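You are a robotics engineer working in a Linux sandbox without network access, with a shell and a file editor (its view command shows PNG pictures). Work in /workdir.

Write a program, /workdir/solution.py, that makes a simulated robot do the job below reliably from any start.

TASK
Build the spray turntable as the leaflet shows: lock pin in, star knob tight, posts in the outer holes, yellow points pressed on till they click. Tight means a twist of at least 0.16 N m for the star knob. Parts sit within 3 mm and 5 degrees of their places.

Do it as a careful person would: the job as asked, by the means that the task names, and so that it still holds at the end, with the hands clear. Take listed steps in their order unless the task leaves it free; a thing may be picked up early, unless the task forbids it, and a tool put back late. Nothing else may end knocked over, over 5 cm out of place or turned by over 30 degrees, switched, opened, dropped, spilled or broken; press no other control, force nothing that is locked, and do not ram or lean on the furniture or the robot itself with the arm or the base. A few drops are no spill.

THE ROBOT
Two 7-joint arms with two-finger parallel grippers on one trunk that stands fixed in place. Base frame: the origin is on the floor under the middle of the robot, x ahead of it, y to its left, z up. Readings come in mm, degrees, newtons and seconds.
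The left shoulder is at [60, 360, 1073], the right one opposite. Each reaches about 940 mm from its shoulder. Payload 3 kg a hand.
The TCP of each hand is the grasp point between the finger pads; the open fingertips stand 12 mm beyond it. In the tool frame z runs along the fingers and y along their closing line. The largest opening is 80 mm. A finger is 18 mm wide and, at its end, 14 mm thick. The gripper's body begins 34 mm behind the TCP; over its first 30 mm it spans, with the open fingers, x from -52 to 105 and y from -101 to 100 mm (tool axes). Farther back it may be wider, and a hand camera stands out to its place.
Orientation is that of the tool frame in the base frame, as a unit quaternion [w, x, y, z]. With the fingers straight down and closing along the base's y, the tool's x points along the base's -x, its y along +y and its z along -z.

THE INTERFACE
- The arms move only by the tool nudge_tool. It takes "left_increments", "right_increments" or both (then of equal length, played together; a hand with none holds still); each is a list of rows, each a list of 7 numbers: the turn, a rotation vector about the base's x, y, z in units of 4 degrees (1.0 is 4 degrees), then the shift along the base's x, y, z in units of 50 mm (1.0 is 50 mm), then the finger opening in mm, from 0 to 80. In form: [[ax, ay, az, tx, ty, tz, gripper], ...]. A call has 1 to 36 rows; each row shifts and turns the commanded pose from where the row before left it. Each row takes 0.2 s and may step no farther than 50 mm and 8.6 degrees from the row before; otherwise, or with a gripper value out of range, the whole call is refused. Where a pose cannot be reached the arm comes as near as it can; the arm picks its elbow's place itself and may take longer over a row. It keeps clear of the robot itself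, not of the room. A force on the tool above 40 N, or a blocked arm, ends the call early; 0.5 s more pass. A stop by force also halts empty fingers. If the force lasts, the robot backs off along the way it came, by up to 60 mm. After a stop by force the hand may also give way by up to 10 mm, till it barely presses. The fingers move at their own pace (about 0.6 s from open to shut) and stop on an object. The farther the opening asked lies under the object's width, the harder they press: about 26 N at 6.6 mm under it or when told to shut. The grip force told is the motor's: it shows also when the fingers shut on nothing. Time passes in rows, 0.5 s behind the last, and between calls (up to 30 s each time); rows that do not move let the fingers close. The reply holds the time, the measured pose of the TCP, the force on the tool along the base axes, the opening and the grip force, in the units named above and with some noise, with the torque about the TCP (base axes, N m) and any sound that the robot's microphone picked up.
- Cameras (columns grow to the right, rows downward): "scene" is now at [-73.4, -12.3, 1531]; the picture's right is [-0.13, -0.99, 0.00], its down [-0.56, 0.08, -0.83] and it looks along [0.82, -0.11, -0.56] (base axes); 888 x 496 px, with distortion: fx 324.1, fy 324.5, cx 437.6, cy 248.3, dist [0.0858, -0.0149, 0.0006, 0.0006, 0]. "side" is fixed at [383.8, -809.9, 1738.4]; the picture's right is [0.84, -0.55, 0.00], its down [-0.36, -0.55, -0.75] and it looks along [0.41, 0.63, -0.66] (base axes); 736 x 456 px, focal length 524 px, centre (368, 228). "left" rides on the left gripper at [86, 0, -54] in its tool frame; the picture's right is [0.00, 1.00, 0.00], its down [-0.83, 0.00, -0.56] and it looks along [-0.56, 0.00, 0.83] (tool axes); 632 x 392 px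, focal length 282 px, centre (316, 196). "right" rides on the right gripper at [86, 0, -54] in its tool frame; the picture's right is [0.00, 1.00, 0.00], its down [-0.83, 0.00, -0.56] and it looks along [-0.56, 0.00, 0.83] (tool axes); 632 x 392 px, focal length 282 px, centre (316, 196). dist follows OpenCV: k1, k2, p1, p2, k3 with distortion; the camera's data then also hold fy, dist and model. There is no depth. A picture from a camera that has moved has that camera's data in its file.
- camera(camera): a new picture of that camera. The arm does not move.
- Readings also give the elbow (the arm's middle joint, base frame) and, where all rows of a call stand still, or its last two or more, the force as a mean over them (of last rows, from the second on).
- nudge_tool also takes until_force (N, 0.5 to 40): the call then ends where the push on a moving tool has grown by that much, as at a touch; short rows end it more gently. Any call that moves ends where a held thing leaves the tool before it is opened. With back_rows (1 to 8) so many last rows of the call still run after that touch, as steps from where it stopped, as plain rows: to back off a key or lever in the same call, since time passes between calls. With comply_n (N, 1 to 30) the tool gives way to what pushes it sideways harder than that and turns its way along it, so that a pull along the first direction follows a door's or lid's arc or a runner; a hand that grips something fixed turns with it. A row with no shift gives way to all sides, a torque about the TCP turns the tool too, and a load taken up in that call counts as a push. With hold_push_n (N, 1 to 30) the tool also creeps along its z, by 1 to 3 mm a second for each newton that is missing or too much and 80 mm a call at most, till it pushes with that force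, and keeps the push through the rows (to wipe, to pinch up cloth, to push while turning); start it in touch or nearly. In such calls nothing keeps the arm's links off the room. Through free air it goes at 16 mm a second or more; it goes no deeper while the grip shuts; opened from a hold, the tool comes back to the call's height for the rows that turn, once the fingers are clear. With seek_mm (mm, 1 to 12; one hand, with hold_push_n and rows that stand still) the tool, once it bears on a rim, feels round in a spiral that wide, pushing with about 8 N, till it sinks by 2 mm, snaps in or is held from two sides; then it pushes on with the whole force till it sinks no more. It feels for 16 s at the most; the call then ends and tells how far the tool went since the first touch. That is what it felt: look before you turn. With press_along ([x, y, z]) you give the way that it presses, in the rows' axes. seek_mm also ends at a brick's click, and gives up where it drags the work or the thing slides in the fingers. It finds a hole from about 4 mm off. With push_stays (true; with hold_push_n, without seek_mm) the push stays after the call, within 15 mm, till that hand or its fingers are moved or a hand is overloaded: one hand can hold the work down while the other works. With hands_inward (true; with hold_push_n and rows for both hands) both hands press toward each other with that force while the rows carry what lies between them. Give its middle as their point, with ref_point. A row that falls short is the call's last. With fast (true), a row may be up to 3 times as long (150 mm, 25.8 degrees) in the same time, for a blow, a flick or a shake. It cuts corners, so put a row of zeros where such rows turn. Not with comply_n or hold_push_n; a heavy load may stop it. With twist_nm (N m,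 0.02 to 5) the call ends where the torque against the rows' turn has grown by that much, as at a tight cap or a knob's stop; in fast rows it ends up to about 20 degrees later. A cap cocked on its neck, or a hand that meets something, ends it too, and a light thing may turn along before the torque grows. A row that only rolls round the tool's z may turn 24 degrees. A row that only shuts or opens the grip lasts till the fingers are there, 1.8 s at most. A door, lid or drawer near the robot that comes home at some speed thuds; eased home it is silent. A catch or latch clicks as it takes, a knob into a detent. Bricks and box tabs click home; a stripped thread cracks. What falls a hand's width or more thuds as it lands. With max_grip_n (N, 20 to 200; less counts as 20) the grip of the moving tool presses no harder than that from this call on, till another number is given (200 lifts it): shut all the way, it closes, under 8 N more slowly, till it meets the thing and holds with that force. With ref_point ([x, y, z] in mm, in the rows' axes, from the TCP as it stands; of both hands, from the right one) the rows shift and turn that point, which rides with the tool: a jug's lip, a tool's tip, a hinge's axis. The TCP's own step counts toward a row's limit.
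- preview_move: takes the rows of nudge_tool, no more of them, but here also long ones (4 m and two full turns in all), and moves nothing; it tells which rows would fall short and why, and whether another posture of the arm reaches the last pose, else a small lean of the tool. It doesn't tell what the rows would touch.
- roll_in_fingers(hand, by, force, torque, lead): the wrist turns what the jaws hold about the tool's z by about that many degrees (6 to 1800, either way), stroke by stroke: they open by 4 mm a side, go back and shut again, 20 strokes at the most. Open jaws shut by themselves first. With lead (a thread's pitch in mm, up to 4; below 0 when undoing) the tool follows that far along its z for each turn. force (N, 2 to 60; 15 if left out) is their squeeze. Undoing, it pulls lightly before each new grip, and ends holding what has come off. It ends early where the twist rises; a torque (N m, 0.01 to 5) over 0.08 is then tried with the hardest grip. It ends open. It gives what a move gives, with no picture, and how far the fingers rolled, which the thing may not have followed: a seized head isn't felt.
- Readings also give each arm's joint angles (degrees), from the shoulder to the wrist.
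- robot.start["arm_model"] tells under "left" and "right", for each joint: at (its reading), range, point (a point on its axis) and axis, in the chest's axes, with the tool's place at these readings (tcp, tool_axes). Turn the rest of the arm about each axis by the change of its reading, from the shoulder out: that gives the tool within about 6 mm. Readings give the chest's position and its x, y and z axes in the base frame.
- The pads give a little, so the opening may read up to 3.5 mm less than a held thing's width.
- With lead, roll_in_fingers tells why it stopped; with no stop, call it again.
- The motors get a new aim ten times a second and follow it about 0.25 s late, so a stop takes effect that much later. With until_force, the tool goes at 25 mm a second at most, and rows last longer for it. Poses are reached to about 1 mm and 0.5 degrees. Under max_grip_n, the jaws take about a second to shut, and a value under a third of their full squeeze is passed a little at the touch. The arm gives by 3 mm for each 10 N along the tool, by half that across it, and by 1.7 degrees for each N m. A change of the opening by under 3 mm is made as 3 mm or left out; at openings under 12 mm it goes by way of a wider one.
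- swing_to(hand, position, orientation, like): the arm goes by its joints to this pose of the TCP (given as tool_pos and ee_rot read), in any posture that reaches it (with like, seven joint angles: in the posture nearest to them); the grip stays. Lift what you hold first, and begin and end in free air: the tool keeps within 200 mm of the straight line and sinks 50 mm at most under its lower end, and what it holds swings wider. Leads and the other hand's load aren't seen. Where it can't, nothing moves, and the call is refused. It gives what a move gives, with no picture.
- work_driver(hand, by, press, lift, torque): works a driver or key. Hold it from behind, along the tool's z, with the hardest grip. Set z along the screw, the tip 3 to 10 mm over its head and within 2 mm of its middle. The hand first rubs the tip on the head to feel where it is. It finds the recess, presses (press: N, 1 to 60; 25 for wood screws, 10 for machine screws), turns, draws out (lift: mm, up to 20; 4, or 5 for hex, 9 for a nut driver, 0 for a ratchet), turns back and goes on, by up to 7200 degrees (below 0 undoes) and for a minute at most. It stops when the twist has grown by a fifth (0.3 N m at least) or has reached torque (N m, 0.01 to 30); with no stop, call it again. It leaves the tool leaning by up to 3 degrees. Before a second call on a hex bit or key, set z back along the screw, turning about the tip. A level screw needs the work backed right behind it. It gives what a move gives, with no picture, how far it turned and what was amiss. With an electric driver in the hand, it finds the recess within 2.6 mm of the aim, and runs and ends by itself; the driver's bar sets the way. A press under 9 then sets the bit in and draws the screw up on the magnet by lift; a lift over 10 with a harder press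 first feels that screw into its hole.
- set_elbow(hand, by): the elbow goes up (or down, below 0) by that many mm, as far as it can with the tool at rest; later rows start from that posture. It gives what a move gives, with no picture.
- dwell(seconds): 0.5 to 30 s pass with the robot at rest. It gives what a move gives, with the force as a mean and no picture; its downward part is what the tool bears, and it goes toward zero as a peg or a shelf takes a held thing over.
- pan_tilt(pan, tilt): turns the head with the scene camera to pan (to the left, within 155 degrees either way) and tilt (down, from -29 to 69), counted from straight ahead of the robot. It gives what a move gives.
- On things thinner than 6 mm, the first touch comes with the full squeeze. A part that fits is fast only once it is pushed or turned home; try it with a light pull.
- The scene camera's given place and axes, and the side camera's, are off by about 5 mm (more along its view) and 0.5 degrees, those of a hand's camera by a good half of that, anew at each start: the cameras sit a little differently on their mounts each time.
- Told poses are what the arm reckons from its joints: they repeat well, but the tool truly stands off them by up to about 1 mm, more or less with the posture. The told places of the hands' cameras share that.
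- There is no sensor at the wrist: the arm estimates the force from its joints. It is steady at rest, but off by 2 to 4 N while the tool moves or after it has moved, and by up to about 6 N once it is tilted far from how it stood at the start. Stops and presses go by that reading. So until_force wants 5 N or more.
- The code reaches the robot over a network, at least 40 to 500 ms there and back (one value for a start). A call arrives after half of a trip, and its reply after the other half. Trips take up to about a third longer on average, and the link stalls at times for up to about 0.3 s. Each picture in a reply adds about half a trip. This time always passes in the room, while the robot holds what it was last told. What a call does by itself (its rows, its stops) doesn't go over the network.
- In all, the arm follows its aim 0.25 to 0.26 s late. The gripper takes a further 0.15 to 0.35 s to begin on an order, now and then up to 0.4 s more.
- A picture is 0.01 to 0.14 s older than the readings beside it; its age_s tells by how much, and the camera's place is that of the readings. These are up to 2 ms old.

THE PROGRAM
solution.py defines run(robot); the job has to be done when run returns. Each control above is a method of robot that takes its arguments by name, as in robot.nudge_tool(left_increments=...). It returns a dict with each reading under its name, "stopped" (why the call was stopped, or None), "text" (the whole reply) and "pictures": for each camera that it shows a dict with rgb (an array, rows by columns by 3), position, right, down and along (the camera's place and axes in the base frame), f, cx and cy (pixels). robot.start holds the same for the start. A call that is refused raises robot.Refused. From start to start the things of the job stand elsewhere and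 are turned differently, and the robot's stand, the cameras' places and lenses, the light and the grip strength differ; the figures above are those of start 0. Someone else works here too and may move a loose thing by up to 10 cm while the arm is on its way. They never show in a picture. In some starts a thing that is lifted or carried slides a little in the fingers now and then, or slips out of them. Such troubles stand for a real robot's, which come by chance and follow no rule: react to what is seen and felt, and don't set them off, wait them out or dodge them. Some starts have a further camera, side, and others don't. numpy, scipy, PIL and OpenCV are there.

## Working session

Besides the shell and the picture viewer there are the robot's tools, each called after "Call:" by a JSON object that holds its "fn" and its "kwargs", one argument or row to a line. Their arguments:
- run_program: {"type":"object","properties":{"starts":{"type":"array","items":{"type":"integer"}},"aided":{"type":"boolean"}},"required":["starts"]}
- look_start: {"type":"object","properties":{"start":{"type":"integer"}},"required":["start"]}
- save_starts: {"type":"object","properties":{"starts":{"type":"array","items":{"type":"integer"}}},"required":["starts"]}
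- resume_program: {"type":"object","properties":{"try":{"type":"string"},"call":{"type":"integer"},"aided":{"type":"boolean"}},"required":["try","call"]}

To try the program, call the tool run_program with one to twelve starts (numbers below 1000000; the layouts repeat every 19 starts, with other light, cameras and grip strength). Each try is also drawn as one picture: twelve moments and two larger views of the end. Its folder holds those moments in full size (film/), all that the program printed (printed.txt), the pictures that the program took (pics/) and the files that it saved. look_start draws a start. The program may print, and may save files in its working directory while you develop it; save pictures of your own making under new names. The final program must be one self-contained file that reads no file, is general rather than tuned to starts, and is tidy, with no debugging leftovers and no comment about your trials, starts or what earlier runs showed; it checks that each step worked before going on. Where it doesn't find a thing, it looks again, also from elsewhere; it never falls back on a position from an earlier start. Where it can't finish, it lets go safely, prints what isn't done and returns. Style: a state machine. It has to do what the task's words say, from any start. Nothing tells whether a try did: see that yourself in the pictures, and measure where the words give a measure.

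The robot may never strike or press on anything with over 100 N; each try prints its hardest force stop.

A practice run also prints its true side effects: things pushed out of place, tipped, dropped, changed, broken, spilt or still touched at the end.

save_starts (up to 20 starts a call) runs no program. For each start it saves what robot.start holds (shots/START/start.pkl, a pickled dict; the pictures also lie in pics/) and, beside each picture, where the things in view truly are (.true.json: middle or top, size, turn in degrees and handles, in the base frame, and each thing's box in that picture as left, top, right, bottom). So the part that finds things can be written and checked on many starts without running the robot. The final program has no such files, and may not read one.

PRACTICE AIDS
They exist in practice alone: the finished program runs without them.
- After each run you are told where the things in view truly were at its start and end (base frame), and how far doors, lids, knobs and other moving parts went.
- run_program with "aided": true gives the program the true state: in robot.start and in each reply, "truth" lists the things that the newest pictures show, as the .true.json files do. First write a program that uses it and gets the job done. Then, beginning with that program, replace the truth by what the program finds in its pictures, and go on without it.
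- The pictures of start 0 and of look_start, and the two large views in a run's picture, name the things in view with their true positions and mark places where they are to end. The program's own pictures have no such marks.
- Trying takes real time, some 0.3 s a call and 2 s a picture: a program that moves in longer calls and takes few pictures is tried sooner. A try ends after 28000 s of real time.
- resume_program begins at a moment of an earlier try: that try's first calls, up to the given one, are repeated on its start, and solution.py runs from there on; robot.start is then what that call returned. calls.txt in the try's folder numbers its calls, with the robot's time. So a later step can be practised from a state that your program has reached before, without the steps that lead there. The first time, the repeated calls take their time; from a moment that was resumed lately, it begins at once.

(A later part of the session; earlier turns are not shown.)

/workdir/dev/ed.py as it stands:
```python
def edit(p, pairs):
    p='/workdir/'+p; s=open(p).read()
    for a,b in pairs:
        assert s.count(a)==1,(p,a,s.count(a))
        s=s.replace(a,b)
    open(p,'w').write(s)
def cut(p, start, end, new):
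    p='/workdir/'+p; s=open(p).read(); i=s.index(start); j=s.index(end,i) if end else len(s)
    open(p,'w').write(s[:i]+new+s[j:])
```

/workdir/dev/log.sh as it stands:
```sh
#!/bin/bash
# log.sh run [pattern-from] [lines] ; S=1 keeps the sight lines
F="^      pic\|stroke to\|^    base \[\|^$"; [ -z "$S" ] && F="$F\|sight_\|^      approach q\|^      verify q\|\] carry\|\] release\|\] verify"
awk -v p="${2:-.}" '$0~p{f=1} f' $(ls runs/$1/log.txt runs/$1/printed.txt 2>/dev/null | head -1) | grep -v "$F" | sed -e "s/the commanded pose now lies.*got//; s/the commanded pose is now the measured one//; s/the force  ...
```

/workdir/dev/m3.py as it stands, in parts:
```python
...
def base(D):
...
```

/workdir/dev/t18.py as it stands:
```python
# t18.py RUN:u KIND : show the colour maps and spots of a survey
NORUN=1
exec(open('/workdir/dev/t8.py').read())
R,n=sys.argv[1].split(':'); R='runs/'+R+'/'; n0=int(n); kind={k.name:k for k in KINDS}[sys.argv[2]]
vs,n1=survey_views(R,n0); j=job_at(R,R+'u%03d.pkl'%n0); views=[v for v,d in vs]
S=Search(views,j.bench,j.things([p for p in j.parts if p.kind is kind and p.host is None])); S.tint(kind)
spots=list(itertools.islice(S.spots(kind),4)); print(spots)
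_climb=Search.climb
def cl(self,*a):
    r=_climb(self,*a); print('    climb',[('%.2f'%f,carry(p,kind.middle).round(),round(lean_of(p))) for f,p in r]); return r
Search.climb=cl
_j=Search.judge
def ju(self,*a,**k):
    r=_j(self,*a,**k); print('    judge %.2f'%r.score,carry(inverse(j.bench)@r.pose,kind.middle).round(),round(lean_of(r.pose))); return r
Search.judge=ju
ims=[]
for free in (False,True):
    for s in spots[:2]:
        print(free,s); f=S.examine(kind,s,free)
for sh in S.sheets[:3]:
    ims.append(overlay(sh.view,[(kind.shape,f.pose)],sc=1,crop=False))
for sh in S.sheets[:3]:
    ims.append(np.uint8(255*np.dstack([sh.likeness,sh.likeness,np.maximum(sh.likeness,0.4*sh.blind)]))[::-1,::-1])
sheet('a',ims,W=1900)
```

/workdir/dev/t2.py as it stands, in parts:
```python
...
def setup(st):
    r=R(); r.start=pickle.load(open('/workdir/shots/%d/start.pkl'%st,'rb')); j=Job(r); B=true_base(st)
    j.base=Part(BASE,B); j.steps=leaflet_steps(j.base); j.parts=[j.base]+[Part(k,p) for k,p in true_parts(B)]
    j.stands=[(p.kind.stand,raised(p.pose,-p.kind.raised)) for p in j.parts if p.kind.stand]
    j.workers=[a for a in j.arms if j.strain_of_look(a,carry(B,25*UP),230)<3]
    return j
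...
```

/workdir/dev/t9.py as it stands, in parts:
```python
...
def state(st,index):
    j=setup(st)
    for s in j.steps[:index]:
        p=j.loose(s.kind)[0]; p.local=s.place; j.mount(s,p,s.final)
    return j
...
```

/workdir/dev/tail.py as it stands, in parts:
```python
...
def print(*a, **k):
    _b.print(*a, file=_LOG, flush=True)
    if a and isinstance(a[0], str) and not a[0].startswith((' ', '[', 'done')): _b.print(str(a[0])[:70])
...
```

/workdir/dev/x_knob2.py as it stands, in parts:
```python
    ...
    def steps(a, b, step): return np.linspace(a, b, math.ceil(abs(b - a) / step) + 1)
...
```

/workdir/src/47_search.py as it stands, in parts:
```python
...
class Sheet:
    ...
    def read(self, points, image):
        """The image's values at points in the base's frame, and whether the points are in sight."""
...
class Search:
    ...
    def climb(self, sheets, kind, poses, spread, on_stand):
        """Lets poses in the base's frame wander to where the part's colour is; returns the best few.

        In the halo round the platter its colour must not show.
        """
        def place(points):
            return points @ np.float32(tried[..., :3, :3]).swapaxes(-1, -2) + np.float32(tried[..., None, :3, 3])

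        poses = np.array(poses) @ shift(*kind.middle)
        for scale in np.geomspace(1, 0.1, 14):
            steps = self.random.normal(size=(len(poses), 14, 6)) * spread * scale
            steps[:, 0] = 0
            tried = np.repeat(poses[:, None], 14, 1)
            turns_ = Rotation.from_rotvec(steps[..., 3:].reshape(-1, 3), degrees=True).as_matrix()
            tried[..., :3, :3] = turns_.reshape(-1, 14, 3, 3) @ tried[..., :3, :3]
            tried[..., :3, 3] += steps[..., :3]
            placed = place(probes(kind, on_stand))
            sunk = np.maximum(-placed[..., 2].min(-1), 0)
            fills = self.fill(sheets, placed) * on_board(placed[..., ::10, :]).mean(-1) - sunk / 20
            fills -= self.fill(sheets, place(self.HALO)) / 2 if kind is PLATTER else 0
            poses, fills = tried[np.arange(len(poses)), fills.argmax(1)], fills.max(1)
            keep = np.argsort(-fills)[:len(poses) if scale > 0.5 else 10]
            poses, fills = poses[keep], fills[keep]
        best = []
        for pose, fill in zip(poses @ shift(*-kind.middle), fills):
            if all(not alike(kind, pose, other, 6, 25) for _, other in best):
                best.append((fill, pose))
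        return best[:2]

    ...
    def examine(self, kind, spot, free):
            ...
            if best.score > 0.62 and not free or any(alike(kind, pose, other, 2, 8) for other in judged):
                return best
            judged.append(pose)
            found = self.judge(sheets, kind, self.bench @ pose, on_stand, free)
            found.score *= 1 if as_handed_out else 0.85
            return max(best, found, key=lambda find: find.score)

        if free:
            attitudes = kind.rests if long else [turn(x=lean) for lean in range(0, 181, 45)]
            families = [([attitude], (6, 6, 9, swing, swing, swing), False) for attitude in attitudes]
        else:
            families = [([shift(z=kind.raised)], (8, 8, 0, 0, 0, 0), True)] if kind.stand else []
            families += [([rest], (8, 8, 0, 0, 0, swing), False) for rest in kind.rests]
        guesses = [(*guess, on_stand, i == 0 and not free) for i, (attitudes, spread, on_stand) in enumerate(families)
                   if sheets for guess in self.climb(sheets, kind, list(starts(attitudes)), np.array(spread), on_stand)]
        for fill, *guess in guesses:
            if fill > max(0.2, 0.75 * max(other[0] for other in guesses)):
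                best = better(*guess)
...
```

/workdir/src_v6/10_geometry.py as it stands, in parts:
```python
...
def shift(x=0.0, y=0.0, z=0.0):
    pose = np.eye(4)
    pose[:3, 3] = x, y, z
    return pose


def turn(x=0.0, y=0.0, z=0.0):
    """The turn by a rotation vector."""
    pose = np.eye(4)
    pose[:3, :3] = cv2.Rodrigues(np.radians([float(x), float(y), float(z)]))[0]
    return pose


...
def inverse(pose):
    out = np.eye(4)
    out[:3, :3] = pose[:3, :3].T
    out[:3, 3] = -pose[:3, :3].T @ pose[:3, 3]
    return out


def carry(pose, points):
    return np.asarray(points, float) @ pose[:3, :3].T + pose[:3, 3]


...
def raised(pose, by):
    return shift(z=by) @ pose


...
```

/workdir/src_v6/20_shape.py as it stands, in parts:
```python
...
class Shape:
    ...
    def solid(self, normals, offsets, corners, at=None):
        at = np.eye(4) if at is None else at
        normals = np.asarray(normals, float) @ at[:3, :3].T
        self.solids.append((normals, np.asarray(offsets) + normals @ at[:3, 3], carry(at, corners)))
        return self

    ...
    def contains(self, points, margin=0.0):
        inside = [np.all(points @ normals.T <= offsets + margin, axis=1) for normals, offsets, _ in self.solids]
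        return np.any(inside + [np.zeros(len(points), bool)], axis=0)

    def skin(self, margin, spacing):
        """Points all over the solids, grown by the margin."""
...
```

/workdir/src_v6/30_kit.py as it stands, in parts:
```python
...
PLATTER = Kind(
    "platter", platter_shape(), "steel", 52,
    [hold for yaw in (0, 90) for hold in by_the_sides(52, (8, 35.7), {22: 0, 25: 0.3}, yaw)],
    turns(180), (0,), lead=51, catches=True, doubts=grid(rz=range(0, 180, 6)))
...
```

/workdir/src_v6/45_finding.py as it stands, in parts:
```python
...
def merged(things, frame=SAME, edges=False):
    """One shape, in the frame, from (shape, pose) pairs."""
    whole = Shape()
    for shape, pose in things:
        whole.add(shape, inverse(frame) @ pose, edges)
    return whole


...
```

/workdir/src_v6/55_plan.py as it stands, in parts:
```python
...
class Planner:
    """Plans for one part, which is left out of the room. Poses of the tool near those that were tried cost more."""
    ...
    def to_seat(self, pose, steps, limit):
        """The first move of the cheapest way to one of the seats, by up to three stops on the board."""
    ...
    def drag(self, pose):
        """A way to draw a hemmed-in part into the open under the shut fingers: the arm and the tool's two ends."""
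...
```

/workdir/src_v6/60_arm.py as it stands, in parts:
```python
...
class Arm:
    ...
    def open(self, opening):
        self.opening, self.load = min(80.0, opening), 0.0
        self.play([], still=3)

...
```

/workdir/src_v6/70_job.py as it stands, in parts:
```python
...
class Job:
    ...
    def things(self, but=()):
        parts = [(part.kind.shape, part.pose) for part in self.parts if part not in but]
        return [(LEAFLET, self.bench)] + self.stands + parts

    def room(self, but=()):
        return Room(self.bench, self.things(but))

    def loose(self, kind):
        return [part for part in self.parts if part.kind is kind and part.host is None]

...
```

View /workdir/pics/a.png

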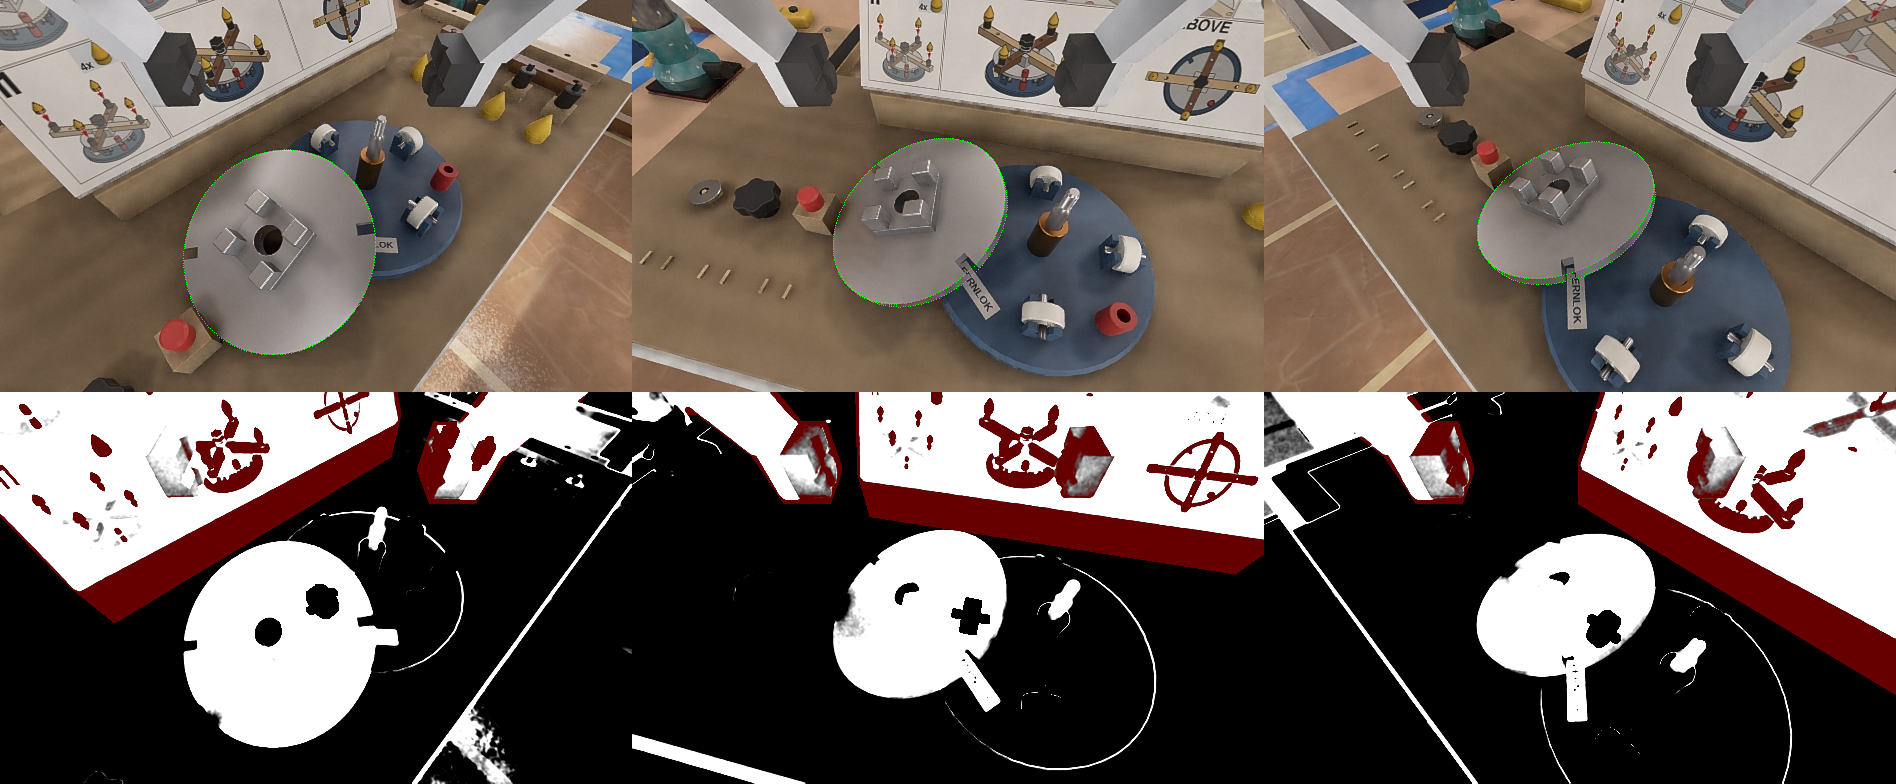

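```bash
cd /workdir; python3 - <<'E'
exec(open('/workdir/dev/ed.py').read())
edit('src/47_search.py',[
("""            attitudes = kind.rests if long else [turn(x=lean) for lean in range(0, 181, 45)]
""","""            leans = (10, 25, 40) if kind is PLATTER else kind.leans if long else range(0, 181, 45)
            attitudes = [turn(x=lean) for lean in leans]
"""),
("""        for scale in np.geomspace(1, 0.1, 14):""","""        for scale in np.geomspace(1, 0.1, 28 if kind.size > 50 and spread[2] else 14):"""),
])
E
python3 dev/t18.py 024_start71:204 platter; timeout 560 python3 dev/t16.py 024_start71:all 2>&1 | cut -c1-200
```

```text
[array([-23., 118.,   8.], dtype=float32), array([ 29., 118.,   8.], dtype=float32), array([-3., 70., 34.], dtype=float32), array([  1., 166.,   8.], dtype=float32)]
False [-23. 118.   8.]
    climb [('0.65', array([-14., 130.,  18.]), 0)]
    judge 0.06 [-12. 131.  18.] 0
False [ 29. 118.   8.]
    climb [('0.64', array([ 37., 106.,  18.]), 0)]
    judge 0.08 [ 37. 105.  18.] 0
True [-23. 118.   8.]
    climb [('0.91', array([  6., 119.,  42.]), 21), ('0.91', array([  2., 117.,  42.]), 20)]
    climb [('0.92', array([  5., 117.,  44.]), 19), ('0.90', array([  3., 118.,  42.]), 20)]
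    climb [('0.90', array([  3., 115.,  44.]), 20), ('0.87', array([ -2., 108.,  41.]), 15)]
    judge 0.72 [  2. 118.  46.] 22
    judge 0.72 [  2. 118.  46.] 22
    judge 0.72 [  2. 118.  46.] 22
    judge 0.72 [  2. 118.  46.] 22
    judge 0.72 [  2. 118.  46.] 22
    judge 0.15 [ -1. 110.  43.] 18
True [ 29. 118.   8.]
    climb [('0.89', array([  0., 119.,  46.]), 22), ('0.88', array([  2., 118.,  46.]), 22)]
    climb [('0.92', array([  1., 116.,  45.]), 19), ('0.89', array([  4., 117.,  43.]), 20)]
    climb [('0.90', array([  6., 117.,  42.]), 19), ('0.89', array([  7., 114.,  43.]), 17)]
    judge 0.72 [  2. 118.  46.] 22
    judge 0.72 [  2. 118.  46.] 22
    judge 0.72 [  2. 118.  46.] 22
    judge 0.72 [  2. 118.  46.] 22
    judge 0.72 [  2. 118.  46.] 22
    judge 0.72 [  2. 118.  46.] 22
024_start71:all 204 3 views; base moved [0. 0.] 0.0 0.8s
   8s dropped [] missing [] platt 0.06 platt 0.08 platt 0.00 platt 0.61
   new platter [  2.32 117.61  45.7 ] lean 22
024_start71:all 216 10 views; base moved [0. 0.] 0.0 0.9s
   10s dropped [] missing [] platt 0.08 platt 0.09 platt 0.00 platt 0.60
   new platter [  2.53 117.75  45.8 ] lean 22
024_start71:all 258 10 views; base moved [0. 0.] 0.0 0.8s
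   9s dropped [] missing [] platt 0.11 platt 0.06 platt 0.10 platt 0.58
   new platter [  2.69 117.39  45.46] lean 22
024_start71:all 302 10 views; base moved [0. 0.] 0.0 0.9s
   9s dropped [] missing [] platt 0.09 platt 0.07 platt 0.08 platt 0.57
   new platter [  2.37 117.14  45.75] lean 22
024_start71:all 346 10 views; base moved [0. 0.] 0.0 0.9s
   11s dropped [] missing [] platt 0.10 platt 0.07 platt 0.06 platt 0.60
   new platter [  2.42 117.31  45.81] lean 22
024_start71:all 390 10 views; base moved [0. 0.] 0.0 0.8s
   11s dropped [] missing [] platt 0.07 platt 0.11 platt 0.09 platt 0.58
   new platter [  2.62 117.37  45.74] lean 22
024_start71:all 434 10 views; base moved [0. 0.] 0.0 0.9s
   10s dropped [] missing [] platt 0.15 platt 0.07 platt 0.00 platt 0.60
   new platter [  2.5  117.54  45.82] lean 22
024_start71:all 486 10 views; base moved [0. 0.] 0.0 0.7s
   10s dropped [] missing [] platt 0.13 platt 0.08 platt 0.10 platt 0.58
   new platter [  2.81 117.42  45.58] lean 22
024_start71:all 532 10 views; base moved [0. 0.] 0.0 0.8s
   9s dropped [] missing [] platt 0.06 platt 0.08 platt 0.07 platt 0.54
   new platter [  2.46 117.21  45.77] lean 22
024_start71:all 580 10 views; base moved [0. 0.] 0.0 0.9s
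   11s dropped [] missing [] platt 0.09 platt 0.07 platt 0.00 platt 0.60
   new platter [  2.5  117.45  45.84] lean 22
024_start71:all 626 10 views; base moved [0. 0.] 0.0 0.7s
   13s dropped [] missing [] platt 0.17 platt 0.16 platt 0.05 platt 0.59
   new platter [  2.73 117.37  45.9 ] lean 22
024_start71:all 676 10 views; base moved [0. 0.] 0.0 1.0s
   13s dropped [] missing [] platt 0.14 platt 0.08 platt 0.00 platt 0.60
   new platter [  2.57 117.83  46.03] lean 22
024_start71:all 726 10 views; base moved [0. 0.] 0.0 0.9s
   9s dropped [] missing [] platt 0.09 platt 0.07 platt 0.10 platt 0.58
   new platter [  2.74 117.43  45.61] lean 22
024_start71:all 776 10 views; base moved [0. 0.] 0.0 0.8s
   10s dropped [] missing [] platt 0.07 platt 0.08 platt 0.07 platt 0.53
   new platter [  2.55 117.31  45.75] lean 22
024_start71:all 828 10 views; base moved [0. 0.] 0.0 1.1s
   9s dropped [] missing [] platt 0.09 platt 0.07 platt 0.00 platt 0.60
   new platter [  2.51 117.4   45.88] lean 22
```

```bash
cd /workdir; for s in 68 80 78; do echo "=== $s"; S=1 dev/log.sh 024_start$s "platter on the bushing" 200 | awk '/done: platter/{print; exit} {print}' | grep -v pushed_base | cut -c1-210; done
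```

```text
=== 68
[216 t363 c0.4] choose == platter on the bushing: left cost 7.4 grip [-2.74 0. 32.52] yaw 0 lean 20 -> yaw 0 lean 20
 sight_host q0.50 d [ 0.31 -0.3 -0.31] r [ 0. 0. -0.]
 approach q0.50 d [1. 0.06 0. ] r [ 0. -0. -0.15]
[222 t371 c0.5] approach 
[231 t384 c0.0] grasp w 51.7 gf 37 q [ 6. 45. 0. 66. -3. 49. 8.]
[234 t392 c0.1] carry 
 sight_held q0.56 d [0.36 0.02 0.49] r [ 0.12 -0.07 -0.28]
 sight_held q0.56 d [0.36 0.02 0.49] r [ 0.12 -0.06 -0.39]
[238 t396 c0.4] align inhand [-0.31 -0.04 -0.46 -0.02 -0.07 0.31] seat [ 0.31 -0.3 -0.31]
 #241 SEEK ['the left : [0.0, 0.9, 0.3]', 'row 3 (left hand): the held thing left the tool; '] [752.6, -33.5, 1055.5] [-0.1, -1.7, 1.5]
insert: the part has left the fingers
[243 t413 c0.0] recover 
[255 t426 c12.6] survey 
 platter [-0.42 0.51 63.85] lean 0 
 SEARCH long arm 0.12; long arm 0.12; long arm 0.07; long arm 0.23; long arm 0.23; long arm 0.07 missing ['long arm']
[297 t490 c5.7] survey 
 long arm [ 49.4 -394.79 9. ] lean 0 
 SEARCH long arm 0.84 missing []
done: platter on the bushing
=== 80
[191 t313 c0.4] choose == platter on the bushing: left cost 1.0 grip [ 0. 0. 25.] yaw -90 lean 0 -> yaw -90 lean 0
 sight_host q0.55 d [-0.03 0.01 -0.1 ] r [0. 0. 0.]
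 approach q0.53 d [ 0.9 -0.09 0. ] r [-0. 0. -0.05]
[197 t324 c0.4] approach 
grasp: the fingers stopped at 0.0 mm, not at 52
[205 t339 c0.0] recover 
[217 t351 c1.5] survey 
 platter [122.53 357.83 17.85] lean 0 
 SEARCH platter 0.65 missing []
[217 t351 c0.0] choose == platter on the bushing: left cost 0.8 grip [ 0. 0. 25.] yaw -0 lean 0 -> yaw 0 lean 0
 sight_host q0.55 d [-0.31 -0.44 -0.12] r [ 0. 0. -0.]
 approach q0.59 d [ 0.71 -0.25 0. ] r [-0. -0. -0.09]
[223 t362 c0.5] approach 
[230 t373 c0.0] grasp w 51.7 gf 42 q [ 1. 24. 2. 95. -1. 60. 4.]
[233 t380 c0.1] carry 
 sight_held q0.58 d [ 0.41 -0.02 0.99] r [ 0.11 -0.24 0.06]
 sight_held q0.58 d [ 0.41 -0.02 1.01] r [ 0.12 -0.23 0.12]
[237 t384 c0.4] align inhand [-0.55 -0.08 -0.83 -0.11 -0.24 -0.06] seat [-0.31 -0.44 -0.12]
 #240 SEEK ['the left : [-1.2, 0.9, -0.2]', 'row 3 (left hand): SANK; '] [603.4, -34.6, 1046.8] [0.3, 0.7, -4.6]
 sight_held q0.62 d [-0.21 0.01 0.22] r [ 0.01 -0.12 -0. ]
 sight_held q0.62 d [-0.21 0.01 0.21] r [ 0.01 -0.12 0.02]
[242 t399 c0.5] insert inhand [-0.57 -0.08 -0.86 -0.13 -0.36 -0.05] seat [-0.31 -0.44 -0.12] at [-0.04 0.52 0.61] q [25. 24. 13. 90. -6. 67. 39.]
[245 t403 c0.0] release 
 sight_host q0.55 d [-0.1 -0.22 -0.01] r [-0. -0. 0.]
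 verify q0.63 d [-0.69 -0.05 0.45] r [-0.12 -0.4 0. ]
done: platter on the bushing
=== 78
[159 t267 c0.4] choose == platter on the bushing: right cost 2.9 grip [ 0. 0. 25.] yaw 45 lean 10 -> yaw 45 lean 10
 sight_host q0.58 d [-0. 0.01 -0.09] r [-0. 0. -0.]
 approach q0.45 d [ 0.96 -1.39 0. ] r [-0. 0. -0.31]
[165 t279 c0.4] approach 
[170 t289 c0.0] grasp w 51.9 gf 29 q [ 11. 9. -16. 118. -6. 61. -46.]
[173 t298 c0.1] carry 
 sight_held q0.46 d [0.42 0.4 0.36] r [ 0.52 -0.13 -0.1 ]
 sight_held q0.48 d [0.52 0.33 0.34] r [ 0.58 0.02 -0.05]
[179 t304 c0.3] align inhand [-0.29 -0.13 -0.44 -0.29 -0.46 0.05] seat [-0. 0.01 -0.09]
 #180 ["row 35 (right hand): TOUCH; "] [295.3, -558.4, 1054.2] [1.1, 0.3, -4.4]
 #181 ["row 5 (right hand): TOUCH; "] [296.4, -558.4, 1054.3] [1.0, 1.2, -1.9]
 #182 SEEK ['the right : [-0.2, -1.0, -5.1]', 'row 3 (right hand): SANK; '] [296.1, -559.6, 1049.2] [-0.5, 2.5, -2.7]
 sight_held q0.52 d [-0.12 0.12 0.01] r [-0.09 -0.28 -0.09]
 sight_held q0.52 d [-0.12 0.12 0.01] r [-0.12 -0.28 -0.09]
[184 t319 c0.5] insert inhand [-0.27 0.15 -0.42 -0.04 -0.58 0.18] seat [-0. 0.01 -0.09] at [ 0.07 -0.37 2.51] q [ -4. -48. -28. 159. -32. 72. -57.]
[187 t324 c0.0] release 
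 sight_host q0.68 d [-0.19 -0.06 -0.02] r [-0. -0. -0.]
 verify q0.59 d [-0.31 0.02 3.03] r [ 0.06 -0.22 0.25]
verify: the platter is not seen to be home
[189 t326 c0.0] recover 
[201 t342 c7.9] survey 
 platter [-0.69 -0.39 66.98] lean 1 
 SEARCH missing []
[201 t342 c0.0] choose == platter on the bushing: right cost 1.6 grip [ 0. 0. 25.] yaw -45 lean 1 -> yaw -45 lean 0
 sight_host q0.61 d [-0.1 0.2 -0.02] r [-0. 0. -0.]
 approach q0.64 d [ 0.11 0.3 -0. ] r [-0. 0. 0.03]
[207 t356 c0.5] approach 
[213 t366 c0.0] grasp w 51.7 gf 29 q [-25. -46. -14. 161. -12. 64. 14.]
[216 t371 c0.1] carry 
 sight_held q0.56 d [ 0.83 -0.87 -0.34] r [ 0.09 0.06 -0.06]
 sight_held q0.57 d [ 0.84 -0.89 -0.3 ] r [ 0.17 0.14 -0.17]
[219 t374 c0.3] align inhand [-0.22 -0.07 -0.33 -0.02 0.11 0.06] seat [-0.1 0.2 -0.02]
 #220 ["row 36 (right hand): TOUCH; "] [296.1, -558.4, 1049.9] [0.0, 0.4, -4.4]
 #221 ["row 6 (right hand): TOUCH; "] [296.5, -558.8, 1048.2] [0.3, 0.8, -3.2]
 #222 SEEK ['the right : [-1.4, 1.5, -0.1]', 'row 3 (right hand): SANK; '] [295.1, -556.8, 1048.2] [2.7, -0.1, -4.3]
 sight_held q0.59 d [ 0.75 -0.75 -0.52] r [-0.03 0.16 0. ]
 sight_held q0.59 d [ 0.75 -0.76 -0.52] r [-0.02 0.18 -0.02]
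[228 t396 c0.5] insert inhand [-0.3 -0.05 -0.46 0.12 0.21 0.06] seat [-0.1 0.2 -0.02] at [-0.01 0.13 1.63] q [-25. -45. -15. 161. -12. 64. 15.]
[231 t401 c0.0] release 
 sight_host q0.51 d [-0.01 0.1 -0.02] r [ 0. -0. -0.]
 verify q0.62 d [0.21 0.05 1.08] r [-0.3 -0.27 0.14]
done: platter on the bushing
```

```bash
cd /workdir; cat > dev/t19.py <<'E'
# t19.py START index,.. n : how many scattered parts can be had, with simulated drags
import sys; _a=sys.argv; sys.argv=_a[:1]
exec(open('/workdir/dev/t9.py').read())
st=int(_a[1]); n=int(_a[3]); rng=np.random.default_rng(2)
def scatter(j,part,rest,rng):
    kind=part.kind; solid=merged(j.things([part]))
    while 1:
        x,y=rng.uniform(-130,130),rng.uniform(-260,260)
        pose=j.base.pose@shift(x,y)@turn(z=rng.uniform(0,360))@rest
        if np.hypot(x,y)<80: pose=raised(pose,16)
        if not solid.contains(carry(raised(pose,1.2),kind.shape.skin(0.5,2))).any(): return pose
for index in map(int,_a[2].split(',')):
    j=state(st,index); j.bench=j.base.pose; step=j.steps[index]; kind=step.kind; part=j.loose(kind)[0]; out=[]; good=0; T=0
    seats=[s for s in j.steps if s.kind is kind and s.part is None]
    for i in range(n):
        rest=kind.rests[rng.integers(len(kind.rests))]; part.local=scatter(j,part,rest,rng); p=carry(inverse(j.base.pose),part.middle); word=''
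        for k in range(5):
            P=Planner(j.workers,j.room([part]),kind)
            if P.to_seat(part.pose,seats,200).arm: word+='+'; break
            t0=time.time(); arm,a,b=P.drag(part.pose); T=max(T,time.time()-t0)
            if not arm: word+='NONE'; break
            word+='d'; part.local=shift(*(b-a)[:3,3]*(1,1,0)*0.7)@part.pose
        good+=word[-1]=='+'
        if word!='+': out.append('(%d,%d)%s'%(p[0],p[1],word))
    print(st,step.name,'%d/%d'%(good,n),'%.1fs'%T,' '.join(out),flush=True)
E
sed -i 's/j.base=Part(BASE,B);/j.base=Part(BASE,B); j.bench=B;/' dev/t2.py
(timeout 570 python3 dev/t19.py 10 13,17 40 > /tmp/a1.txt 2>&1 &  timeout 570 python3 dev/t19.py 0 13,17 40 > /tmp/a2.txt 2>&1; wait); cat /tmp/a1.txt /tmp/a2.txt
```

```text
done: roller 1 in its fork
done: roller 2 in its fork
done: roller 3 in its fork
done: roller 4 in its fork
done: bushing on the spindle
done: platter on the bushing
done: lock pin in
done: long arm in the hub
done: short arm in the hub
done: washer on the spindle
done: star knob tight
done: post 1 in its outer hole
done: post 2 in its outer hole
10 post 3 in its outer hole 22/40 0.3s (-10,-150)NONE (102,93)NONE (22,-18)NONE (50,55)NONE (17,-130)NONE (141,-234)NONE (24,120)NONE (83,184)d+ (36,103)NONE (26,-126)NONE (-71,-104)dd+ (98,-118)NONE (-99,-36)NONE (97,111)NONE (114,-158)NONE (34,-22)NONE (75,181)d+ (65,-156)ddddd (99,64)NONE (103,-70)NONE (62,-144)ddddd
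done: roller 1 in its fork
done: roller 2 in its fork
done: roller 3 in its fork
done: roller 4 in its fork
done: bushing on the spindle
done: platter on the bushing
done: lock pin in
done: long arm in the hub
done: short arm in the hub
done: washer on the spindle
done: star knob tight
done: post 1 in its outer hole
done: post 2 in its outer hole
done: post 3 in its outer hole
done: post 4 in its outer hole
done: point 1 clicked on
done: point 2 clicked on
10 point 3 clicked on 32/40 0.3s (40,-35)NONE (31,-161)d+ (-74,-135)dd+ (75,-87)NONE (5,-126)NONE (18,201)dd+ (27,189)dd+ (-27,-107)NONE (47,129)dd+ (16,-138)NONE (116,189)NONE (-11,19)NONE (-30,-139)d+ (32,28)NONE
done: roller 1 in its fork
done: roller 2 in its fork
done: roller 3 in its fork
done: roller 4 in its fork
done: bushing on the spindle
done: platter on the bushing
done: lock pin in
done: long arm in the hub
done: short arm in the hub
done: washer on the spindle
done: star knob tight
done: post 1 in its outer hole
done: post 2 in its outer hole
0 post 3 in its outer hole 22/40 0.1s (-10,-150)NONE (102,93)NONE (22,-18)NONE (50,55)NONE (17,-130)NONE (141,-234)NONE (24,120)NONE (83,184)d+ (36,103)NONE (26,-126)NONE (-71,-104)dd+ (98,-118)NONE (-99,-36)NONE (97,111)NONE (114,-158)NONE (34,-22)NONE (75,181)dd+ (65,-156)ddddd (99,64)NONE (103,-70)NONE (62,-144)ddddd
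done: roller 1 in its fork
done: roller 2 in its fork
done: roller 3 in its fork
done: roller 4 in its fork
done: bushing on the spindle
done: platter on the bushing
done: lock pin in
done: long arm in the hub
done: short arm in the hub
done: washer on the spindle
done: star knob tight
done: post 1 in its outer hole
done: post 2 in its outer hole
done: post 3 in its outer hole
done: post 4 in its outer hole
done: point 1 clicked on
done: point 2 clicked on
0 point 3 clicked on 30/40 0.2s (40,-35)NONE (31,-161)NONE (-74,-135)dd+ (75,-87)NONE (5,-126)NONE (18,201)d+ (27,189)dd+ (-27,-107)NONE (47,129)NONE (65,232)d+ (16,-138)NONE (116,189)NONE (-11,19)NONE (-30,-139)d+ (32,28)NONE
```

```bash
cd /workdir; for f in $(grep -l "no grasp" runs/*/log.txt | grep -v 024_start67); do echo "== $f"; grep -v "pic \|pushed_base\|sight_\|base \[" $f | grep -B5 -A7 "no grasp" | cut -c1-170 | head -44; done | head -120
```

```text
== runs/018_start38/log.txt
      JOINTS #337 swing_to right [-12. -35.   0. 116.   0.  99.   0.]
[349 t673 c1.5] survey 
    lock pin [ 51.44 222.05  23.  ] lean 180 
  SEARCH lock pin 0.70 missing []
[349 t673 c0.5] choose 
no grasp suits the lock pin as it lies
      #355 ['until_force'] ["stopped in row 12 (left hand): the force on the tool changed by as much as was asked; the commanded pose now lies on the row's line, as far a
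[357 t691 c0.1] drag 
[369 t704 c0.6] survey 

  SEARCH  missing []
[369 t704 c0.4] choose 
no grasp suits the lock pin as it lies
      #374 ['until_force'] ["stopped in row 12 (left hand): the force on the tool changed by as much as was asked; the commanded pose now lies on the row's line, as far a
[376 t720 c0.1] drag 
[388 t734 c0.6] survey 

  SEARCH  missing []
[388 t734 c0.4] choose 
no grasp suits the lock pin as it lies
      #392 ['until_force'] ["stopped in row 12 (left hand): the force on the tool changed by as much as was asked; the commanded pose now lies on the row's line, as far a
[394 t749 c0.1] drag 
[406 t762 c0.6] survey 

  SEARCH  missing []
[406 t762 c0.4] choose 
no grasp suits the lock pin as it lies
[414 t780 c0.1] drag 
[426 t794 c1.8] survey 
    lock pin [ 72.65 251.58   8.9 ] lean 90 
  SEARCH lock pin 0.60 missing []
[426 t794 c0.1] choose 
no grasp suits the lock pin as it lies
      #430 ['until_force'] ["stopped in row 12 (left hand): the force on the tool changed by as much as was asked; the commanded pose now lies on the row's line, as far a
[432 t809 c0.1] drag 
[444 t824 c0.5] survey 

  SEARCH  missing []
[444 t824 c0.1] choose 
no grasp suits the lock pin as it lies
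      #448 ['until_force'] ["stopped in row 12 (left hand): the force on the tool changed by as much as was asked; the commanded pose now lies on the row's line, as far a
[450 t837 c0.1] drag 
[462 t851 c0.6] survey 

== runs/018_start40/log.txt
[215 t438 c0.0] release 
      verify q0.54 d [0.9  0.72 0.77] r [ 0.5  -0.26 -0.57]
done: platter on the bushing
[216 t438 c0.1] verify 
[216 t438 c0.3] choose 
no grasp suits the lock pin as it lies
[216 t438 c0.1] drag 
[228 t459 c6.6] survey 

  SEARCH long arm 0.07; long arm 0.03; long arm 0.07; long arm 0.26; long arm 0.10; long arm 0.23 missing ['long arm']
[268 t526 c4.4] survey 
    long arm [  49.03 -394.47    9.  ] lean 0 
  SEARCH long arm 0.68 missing []
[268 t526 c0.1] choose 
no grasp suits the lock pin as it lies
[268 t526 c0.1] drag 
[280 t547 c4.8] survey 

  SEARCH long arm 0.05; long arm 0.05; long arm 0.09; long arm 0.05; long arm 0.14; long arm 0.16 missing ['long arm']
[322 t616 c4.6] survey 
    long arm [  48.94 -394.49    9.  ] lean 0 
  SEARCH long arm 0.68 missing []
[322 t616 c0.1] choose 
no grasp suits the lock pin as it lies
[322 t616 c0.1] drag 
[334 t635 c0.9] survey 

  SEARCH  missing []
[334 t635 c0.1] choose 
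no grasp suits the lock pin as it lies
[334 t635 c0.1] drag 
[346 t655 c6.2] survey 
    long arm [-85.93 432.58  23.  ] lean 80 
  SEARCH long arm 0.11; long arm 0.07; long arm 0.03; long arm 0.12; long arm 0.31; long arm 0.06 missing []
[346 t655 c0.1] choose 
no grasp suits the lock pin as it lies
[346 t655 c0.1] drag 
[358 t679 c0.8] survey 

  SEARCH  missing []
[358 t679 c0.1] choose 
no grasp suits the lock pin as it lies
[358 t679 c0.1] drag 
[370 t700 c1.0] survey 
== runs/018_start43/log.txt
[1137 t1980 c0.0] choose 
[1183 t2045 c7.1] survey 
    star knob [59.02 59.4  33.94] lean 35 
  SEARCH star knob 0.25; star knob 0.00; star knob 0.00; star knob 0.32; star knob 0.00; star knob 0.00 missing []
[1183 t2045 c0.1] choose 
no grasp suits the star knob as it lies
[1183 t2045 c0.1] drag 
[1195 t2062 c0.4] survey 

  SEARCH  missing []
[1195 t2062 c0.1] choose 
no grasp suits the star knob as it lies
[1195 t2062 c0.1] drag 
[1207 t2075 c0.4] survey 

  SEARCH  missing []
[1207 t2075 c0.1] choose 
no grasp suits the star knob as it lies
[1207 t2075 c0.1] drag 
[1219 t2089 c0.5] survey 

  SEARCH  missing []
[1219 t2089 c0.1] choose 
no grasp suits the star knob as it lies
[1219 t2089 c0.1] drag 
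[1231 t2102 c0.4] survey 

  SEARCH  missing []
[1231 t2102 c0.1] choose 
```

```bash
cd /workdir; grep -l "no grasp" runs/*/log.txt; for f in runs/024_start68/log.txt $(grep -l "no grasp" runs/019*/log.txt); do echo "== $f"; grep -v "pic \|pushed_base\|sight_\|base \[\|^$" $f | grep -B7 -A9 "no grasp" | sed 's/stopped in row \([0-9]*\)[^"]*"/row \1"/' | cut -c1-170 | head -40; done
```

```text
runs/018_start38/log.txt
runs/018_start40/log.txt
runs/018_start43/log.txt
runs/019_start40/log.txt
runs/019_start52/log.txt
runs/019_start59/log.txt
runs/019_start61/log.txt
runs/019_start62/log.txt
runs/019_start64/log.txt
runs/024_start67/log.txt
runs/024_start68/log.txt
== runs/024_start68/log.txt
      approach q0.12 d [-4.06 -3.37 -0.  ] r [ 0.    0.   -1.37]
approach: the long arm is not where it was
[334 t561 c0.0] recover 
[346 t574 c2.1] survey 
    long arm [   4.15 -371.4     9.  ] lean 0 
  SEARCH long arm 0.83 missing []
[346 t574 c0.0] choose 
no grasp suits the long arm as it lies
      #352 ['until_force'] ["row 12"] [756.5, -405.9, 1006.0] [-2.1, 0.4, 1.3]
[354 t592 c0.2] drag 
[378 t620 c1.1] follow_base moved [0. 0. 0.] yaw 0.0
[378 t620 c4.7] survey 
    long arm [  16.58 -376.85    9.  ] lean 0 
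  SEARCH long arm 0.90 missing []
[378 t620 c0.0] choose == long arm in the hub: right cost 8.9 grip [55.  0. 17.] yaw -1 lean 20 -> yaw 90 lean 20 mounting True
      approach q0.48 d [0.46 0.2  0.  ] r [-0.   -0.   -0.05]
[381 t630 c0.2] approach 
== runs/019_start40/log.txt
[718 t1491 c8.1] survey 
  SEARCH post 0.00; post 0.00; post 0.00; post 0.11; post 0.17; post 0.00 missing ['post']
[718 t1491 c0.0] choose 
[758 t1558 c6.8] survey 
    post [-91.56  -5.65  83.38] lean 136 
  SEARCH post 0.00; post 0.00; post 0.00; post 0.00; post 0.48 missing []
[758 t1558 c0.1] choose 
no grasp suits the post as it lies
[758 t1558 c0.2] drag 
[810 t1642 c7.4] survey 
  SEARCH post 0.00; post 0.00; post 0.00; post 0.00; post 0.00; post 0.00 missing ['post']
[850 t1709 c6.6] survey 
    post [-92.43  -1.97  96.1 ] lean 176 
  SEARCH post 0.14; post 0.00; post 0.00; post 0.17; post 0.51 missing []
[850 t1709 c0.1] choose 
no grasp suits the post as it lies
[850 t1709 c0.1] drag 
[862 t1731 c3.9] survey 
  SEARCH post 0.00; post 0.00; post 0.22; post 0.00; post 0.00; post 0.19 missing ['post']
[902 t1795 c6.5] survey 
    post [-93.38   1.39  86.12] lean 122 
  SEARCH post 0.00; post 0.00; post 0.00; post 0.45; post 0.00; post 0.00 missing []
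[902 t1795 c0.1] choose 
no grasp suits the post as it lies
[902 t1795 c0.1] drag 
[914 t1818 c3.7] survey 
  SEARCH post 0.00; post 0.25; post 0.23; post 0.00; post 0.24; post 0.27 missing ['post']
[954 t1883 c7.8] survey 
  SEARCH post 0.00; post 0.00; post 0.22; post 0.00; post 0.11; post 0.27 missing ['post']
[954 t1883 c0.0] choose 
[996 t1954 c7.9] survey 
    post [-92.99  -2.23  86.65] lean 29 
  SEARCH post 0.13; post 0.00; post 0.00; post 0.17; post 0.39; post 0.19 missing []
[996 t1954 c0.1] choose 
no grasp suits the post as it lies
[996 t1954 c0.1] drag 
[1048 t2039 c8.6] survey 
    post [-94.34 -34.45  70.43] lean 72 
  SEARCH post 0.00; post 0.00; post 0.00; post 0.00; post 0.00; post 0.39 missing []
[1048 t2039 c0.1] choose 
== runs/019_start52/log.txt
[414 t904 c10.3] survey 
    star knob [ 58.73 -71.74  20.71] lean 105 
  SEARCH star knob 0.00; star knob 0.03; star knob 0.43; star knob 0.16; star knob 0.02; star knob 0.37; point 0.12; point 0.06; point 0.17; point 0.14 missing ['point']
[458 t976 c7.0] survey 
    point [ -28.26 -212.36   17.  ] lean 0 
  SEARCH point 0.86 missing []
[458 t976 c0.1] choose 
no grasp suits the star knob as it lies
[458 t976 c0.2] drag 
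[470 t996 c8.5] survey 
  SEARCH star knob 0.00; star knob 0.00; star knob 0.00; star knob 0.00; star knob 0.00; star knob 0.00 missing ['star knob']
[516 t1069 c13.9] survey 
    star knob [ 19.54 -32.96  98.59] lean 3 
  SEARCH star knob 0.00; star knob 0.28; star knob 0.02; star knob 0.49 missing []
[516 t1069 c0.1] choose == star knob tight: right cost 0.2 grip [ 0.  0. 23.] yaw 70 lean 3 -> yaw 60 lean 0 mounting True
      approach q0.52 d [-0.83  0.21  0.  ] r [0.   0.   0.94]
[521 t1089 c0.2] approach 
--
      verify q0.12 d [ 0.04 -0.06  0.16] r [0.46 0.35 0.01]
verify: the post is not seen to be home
[907 t1800 c0.0] recover 
[919 t1814 c5.2] survey 
    post [ -38.97 -101.14   10.  ] lean 90 
  SEARCH post 0.59 missing []
[919 t1814 c0.6] choose 
no grasp suits the post as it lies
[919 t1814 c0.2] drag 
[931 t1836 c2.6] survey 
    post [110.95  39.33  10.  ] lean 90 
  SEARCH post 0.49 missing []
[931 t1836 c0.6] choose 
no grasp suits the post as it lies
[931 t1836 c0.2] drag 
[943 t1855 c5.7] survey 
    post [-39.75 -95.79  10.  ] lean 90 
  SEARCH post 0.53 missing []
[943 t1855 c0.6] choose 
no grasp suits the post as it lies
[943 t1855 c0.2] drag 
[1001 t1946 c7.9] survey 
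== runs/019_start59/log.txt
[634 t1155 c0.0] recover 
[646 t1170 c6.8] survey 
  SEARCH star knob 0.00; star knob 0.23; star knob 0.00; star knob 0.00; star knob 0.01; star knob 0.06 missing ['star knob']
[686 t1228 c13.5] survey 
    star knob [ 33.53 -93.64  22.95] lean 113 
  SEARCH star knob 0.00; star knob 0.00; star knob 0.29; star knob 0.11; star knob 0.00; star knob 0.45 missing []
[686 t1228 c0.1] choose 
no grasp suits the star knob as it lies
[694 t1258 c0.2] drag 
[746 t1325 c15.8] survey 
  SEARCH star knob 0.00; star knob 0.15; star knob 0.09; star knob 0.08; star knob 0.16; star knob 0.20 missing ['star knob']
[786 t1390 c14.3] survey 
    star knob [ 15.95 102.62  59.6 ] lean 57 
  SEARCH star knob 0.18; star knob 0.00; star knob 0.19; star knob 0.09; star knob 0.16; star knob 0.30 missing []
[786 t1390 c0.1] choose 
no grasp suits the star knob as it lies
[793 t1420 c0.1] drag 
[805 t1434 c10.1] survey 
  SEARCH star knob 0.00; star knob 0.25; star knob 0.00; star knob 0.00; star knob 0.22; star knob 0.00 missing ['star knob']
[845 t1494 c12.2] survey 
    star knob [ 15.73 107.22  55.23] lean 10 
  SEARCH star knob 0.00; star knob 0.03; star knob 0.09; star knob 0.11; star knob 0.23; star knob 0.56 missing []
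[845 t1494 c0.1] choose 
no grasp suits the star knob as it lies
      #851 ['until_force'] ["row 12"] [380.9, -519.4, 1064.3] [-0.6, -0.7, 2.4]
      #852 ['until_force'] ["row 10"] [399.4, -528.6, 1065.8] [0.9, 1.3, 3.6]
[853 t1522 c0.1] drag 
[865 t1536 c6.9] survey 
  SEARCH star knob 0.00; star knob 0.00; star knob 0.02; star knob 0.04; star knob 0.00; star knob 0.03 missing ['star knob']
[905 t1593 c7.3] survey 
    star knob [ 9.61 -8.46 92.97] lean 5 
  SEARCH  missing []
[905 t1593 c0.1] choose == star knob tight: right cost 0.3 grip [ 0.  0. 23.] yaw -3 lean 5 -> yaw 15 lean 0 mounting True
--
[921 t1622 c11.1] survey 
    star knob [83.94 22.82 13.28] lean 0 
  SEARCH star knob 0.42; star knob 0.00; star knob 0.49; point 0.24; point 0.23; point 0.08; point 0.24; point 0.21; point 0.08 missing ['point']
[961 t1684 c7.6] survey 
    point [ -28.06 -211.98   17.  ] lean 0 
  SEARCH point 0.88 missing []
== runs/019_start61/log.txt
      #2585 [] ['heard: snap'] [577.7, -164.5, 1092.8] [-1.2, 0.2, 14.9]
[2586 t3601 c0.0] click 
[2589 t3605 c0.0] release 
      verify q0.89 d [-0.26 -0.14 -0.11] r [-0.04  0.11 -0.  ]
done: point 3 clicked on
[2590 t3605 c0.0] verify 
[2590 t3605 c0.1] choose 
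no grasp suits the point as it lies
[2590 t3605 c0.2] drag 
[2602 t3618 c0.9] survey 
    point [ 120.63 -195.4    17.  ] lean 0 
  SEARCH point 0.88 missing []
[2602 t3618 c0.1] choose 
no grasp suits the point as it lies
[2602 t3618 c0.1] drag 
[2614 t3632 c1.0] survey 
    point [ 120.68 -195.19   17.  ] lean 0 
  SEARCH point 0.93 missing []
[2614 t3632 c0.1] choose 
no grasp suits the point as it lies
[2614 t3632 c0.1] drag 
[2670 t3697 c3.7] survey 
    point [ 120.71 -195.13   17.  ] lean 0 
  SEARCH point 0.93 missing []
[2670 t3697 c0.1] choose 
no grasp suits the point as it lies
[2670 t3697 c0.1] drag 
[2682 t3711 c0.9] survey 
    point [ 120.57 -195.28   17.  ] lean 0 
  SEARCH point 0.90 missing []
[2682 t3711 c0.1] choose == point 4 clicked on: right cost 16.9 grip [-4.    0.   16.93] yaw -10 lean 30 -> yaw 34 lean 30 mounting True
      approach q0.91 d [-0.56  0.14 -0.  ] r [ 0. -0. -0.]
[2685 t3715 c0.1] approach 
[2692 t3727 c0.0] grasp w 22.9 gf 27 q [-12.  12.  21. 124. -42.  20.  55.]
[2695 t3734 c0.1] carry 
== runs/019_start62/log.txt
      JOINTS #1392 nudge_tool right [-149.  -37.  120.   65.   32.   93.  -60.]
      JOINTS #1393 nudge_tool right [-149.  -37.  120.   65.   32.   93.  -60.]
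      JOINTS #1395 nudge_tool right [-149.  -37.  120.   65.   32.   93.  -60.]
[1430 t2950 c17.0] survey 
    post [102.54  18.71  20.01] lean 59 
  SEARCH post 0.00; post 0.00; post 0.24; post 0.00; post 0.19; post 0.37 missing []
[1430 t2950 c0.5] choose 
no grasp suits the post as it lies
[1430 t2950 c0.1] drag 
[1444 t2982 c7.5] survey 
  SEARCH post 0.00; post 0.00; post 0.20; post 0.00; post 0.23; post 0.20 missing ['post']
[1500 t3084 c15.3] survey 
  SEARCH post 0.00; post 0.00; post 0.00; post 0.29; post 0.00; post 0.00 missing ['post']
[1500 t3084 c0.4] choose 
no grasp suits the post as it lies
[1500 t3084 c0.1] drag 
[1512 t3110 c8.1] survey 
    post [ 172.19 -417.12   23.  ] lean 0 
    post [120.32  -4.4    9.27] lean 97 
  SEARCH post 0.26; post 0.00; post 0.36; post 0.33; post 0.18; post 0.20 missing []
[1512 t3110 c0.3] choose == post 1 in its outer hole: right cost 8.7 grip [ 0.  0. 32.] yaw -6 lean 20 -> yaw 25 lean 20 mounting True
      approach q0.07 d [-3.29 -1.49 -0.  ] r [ 0. -0.  0.]
approach: the post is not where it was
      #1516 ['until_force'] ['right hand out of reach, approached as far as the arm can: row 4 (row 4: the arm is stretched; short by 7.0 mm and 0.0 degrees)'] [879.5, -5
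--
survey: the right arm did not reach its pose
[1520 t3135 c0.0] recover 
      JOINTS #1544 nudge_tool left [ 123.   42. -154.  116.   17.  103.  -21.]
      JOINTS #1545 swing_to left [-14. -36.   1. 116.   1.  99.  -2.]
[1577 t3236 c14.7] survey 
  SEARCH post 0.00; post 0.00; post 0.00; post 0.00; post 0.00; post 0.21 missing ['post']
[1577 t3236 c0.4] choose 
no grasp suits the post as it lies
[1577 t3236 c0.1] drag 
[1601 t3284 c12.6] survey 
    post [118.35  17.57  10.  ] lean 90 
    post [104.06  18.85  30.87] lean 148 
  SEARCH post 0.42; post 0.37; post 0.16; post 0.38; post 0.40; post 0.21 missing []
[1601 t3284 c0.5] choose 
no grasp suits the post as it lies
== runs/019_start64/log.txt
      #493 [] ['stopped in row 2 (right hand): the force on the tool passed its limit at 43 N (the readings are from after the stop); the commanded pose is now the measur
carry: the part has left the fingers
[495 t930 c0.0] recover 
[563 t1020 c19.5] survey 
    star knob [ 88.07 -29.51  13.28] lean 0 
  SEARCH star knob 0.32; star knob 0.00; star knob 0.40; star knob 0.34; star knob 0.00; star knob 0.21 missing []
[563 t1020 c0.1] choose 
no grasp suits the star knob as it lies
[563 t1020 c0.1] drag 
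[575 t1049 c1.9] survey 
    star knob [  0.37   0.69 104.66] lean 1 
  SEARCH  missing []
[575 t1049 c0.1] choose == star knob tight: right cost 0.1 grip [ 0.  0. 23.] yaw 60 lean 1 -> yaw 60 lean 1 mounting True
      approach q0.75 d [-0.06 -0.98  0.  ] r [ 0.   -0.   -0.21]
[578 t1053 c0.2] approach 
[586 t1065 c0.0] grasp w 33.9 gf 30 q [-23.  30.  60.  91. -26.  74. -19.]
  stroke to w50.1 z1090.5 twist -0.03
--
      #782 ['hold_push_n', 'seek_mm', 'press_along'] ['the right tool went since the first touch: [1.1, 0.2, -13.8]', 'stopped in row 3 (right hand): it sank and bears ag
[783 t1512 c0.1] insert inhand [-0.24 -0.02 -0.41 -0.06 -1.61 -0.  ] seat [ 0.57 -0.31  0.01] at [1.23 0.61 0.21] q [-29.   8.  46. 111.  -6.  64.   4.]
[786 t1517 c0.0] release 
      verify q0.74 d [ 0.14  0.05 -0.74] r [0.03 0.57 0.  ]
done: post 3 in its outer hole
[787 t1517 c0.2] verify 
[787 t1517 c0.1] choose 
no grasp suits the post as it lies
      JOINTS #791 nudge_tool left [145. -44. -98. 105. -46.  73.  -0.]
      JOINTS #792 nudge_tool left [ 145.  -44. -100.  106.  -47.   71.    0.]
      JOINTS #793 nudge_tool left [ 145.  -44. -100.  106.  -47.   72.   -0.]
      JOINTS #794 nudge_tool left [ 146.  -45. -101.  106.  -47.   71.    0.]
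      #794 ['until_force'] ["row 9"] [585.6, 46.8, 1008.0] [2.9, -1.4, 1.2]
[796 t1540 c0.2] drag 
[812 t1572 c2.2] survey 
    post [-98.67 122.77  10.  ] lean 90 
  SEARCH post 0.52 missing []
--
      #955 [] ['heard: snap'] [622.4, -208.2, 1092.4] [-1.9, -1.7, 20.2]
[956 t1795 c0.0] click 
[959 t1799 c0.0] release 
      verify q0.87 d [-0.32 -0.23  0.2 ] r [-0.2   0.02 -0.  ]
```

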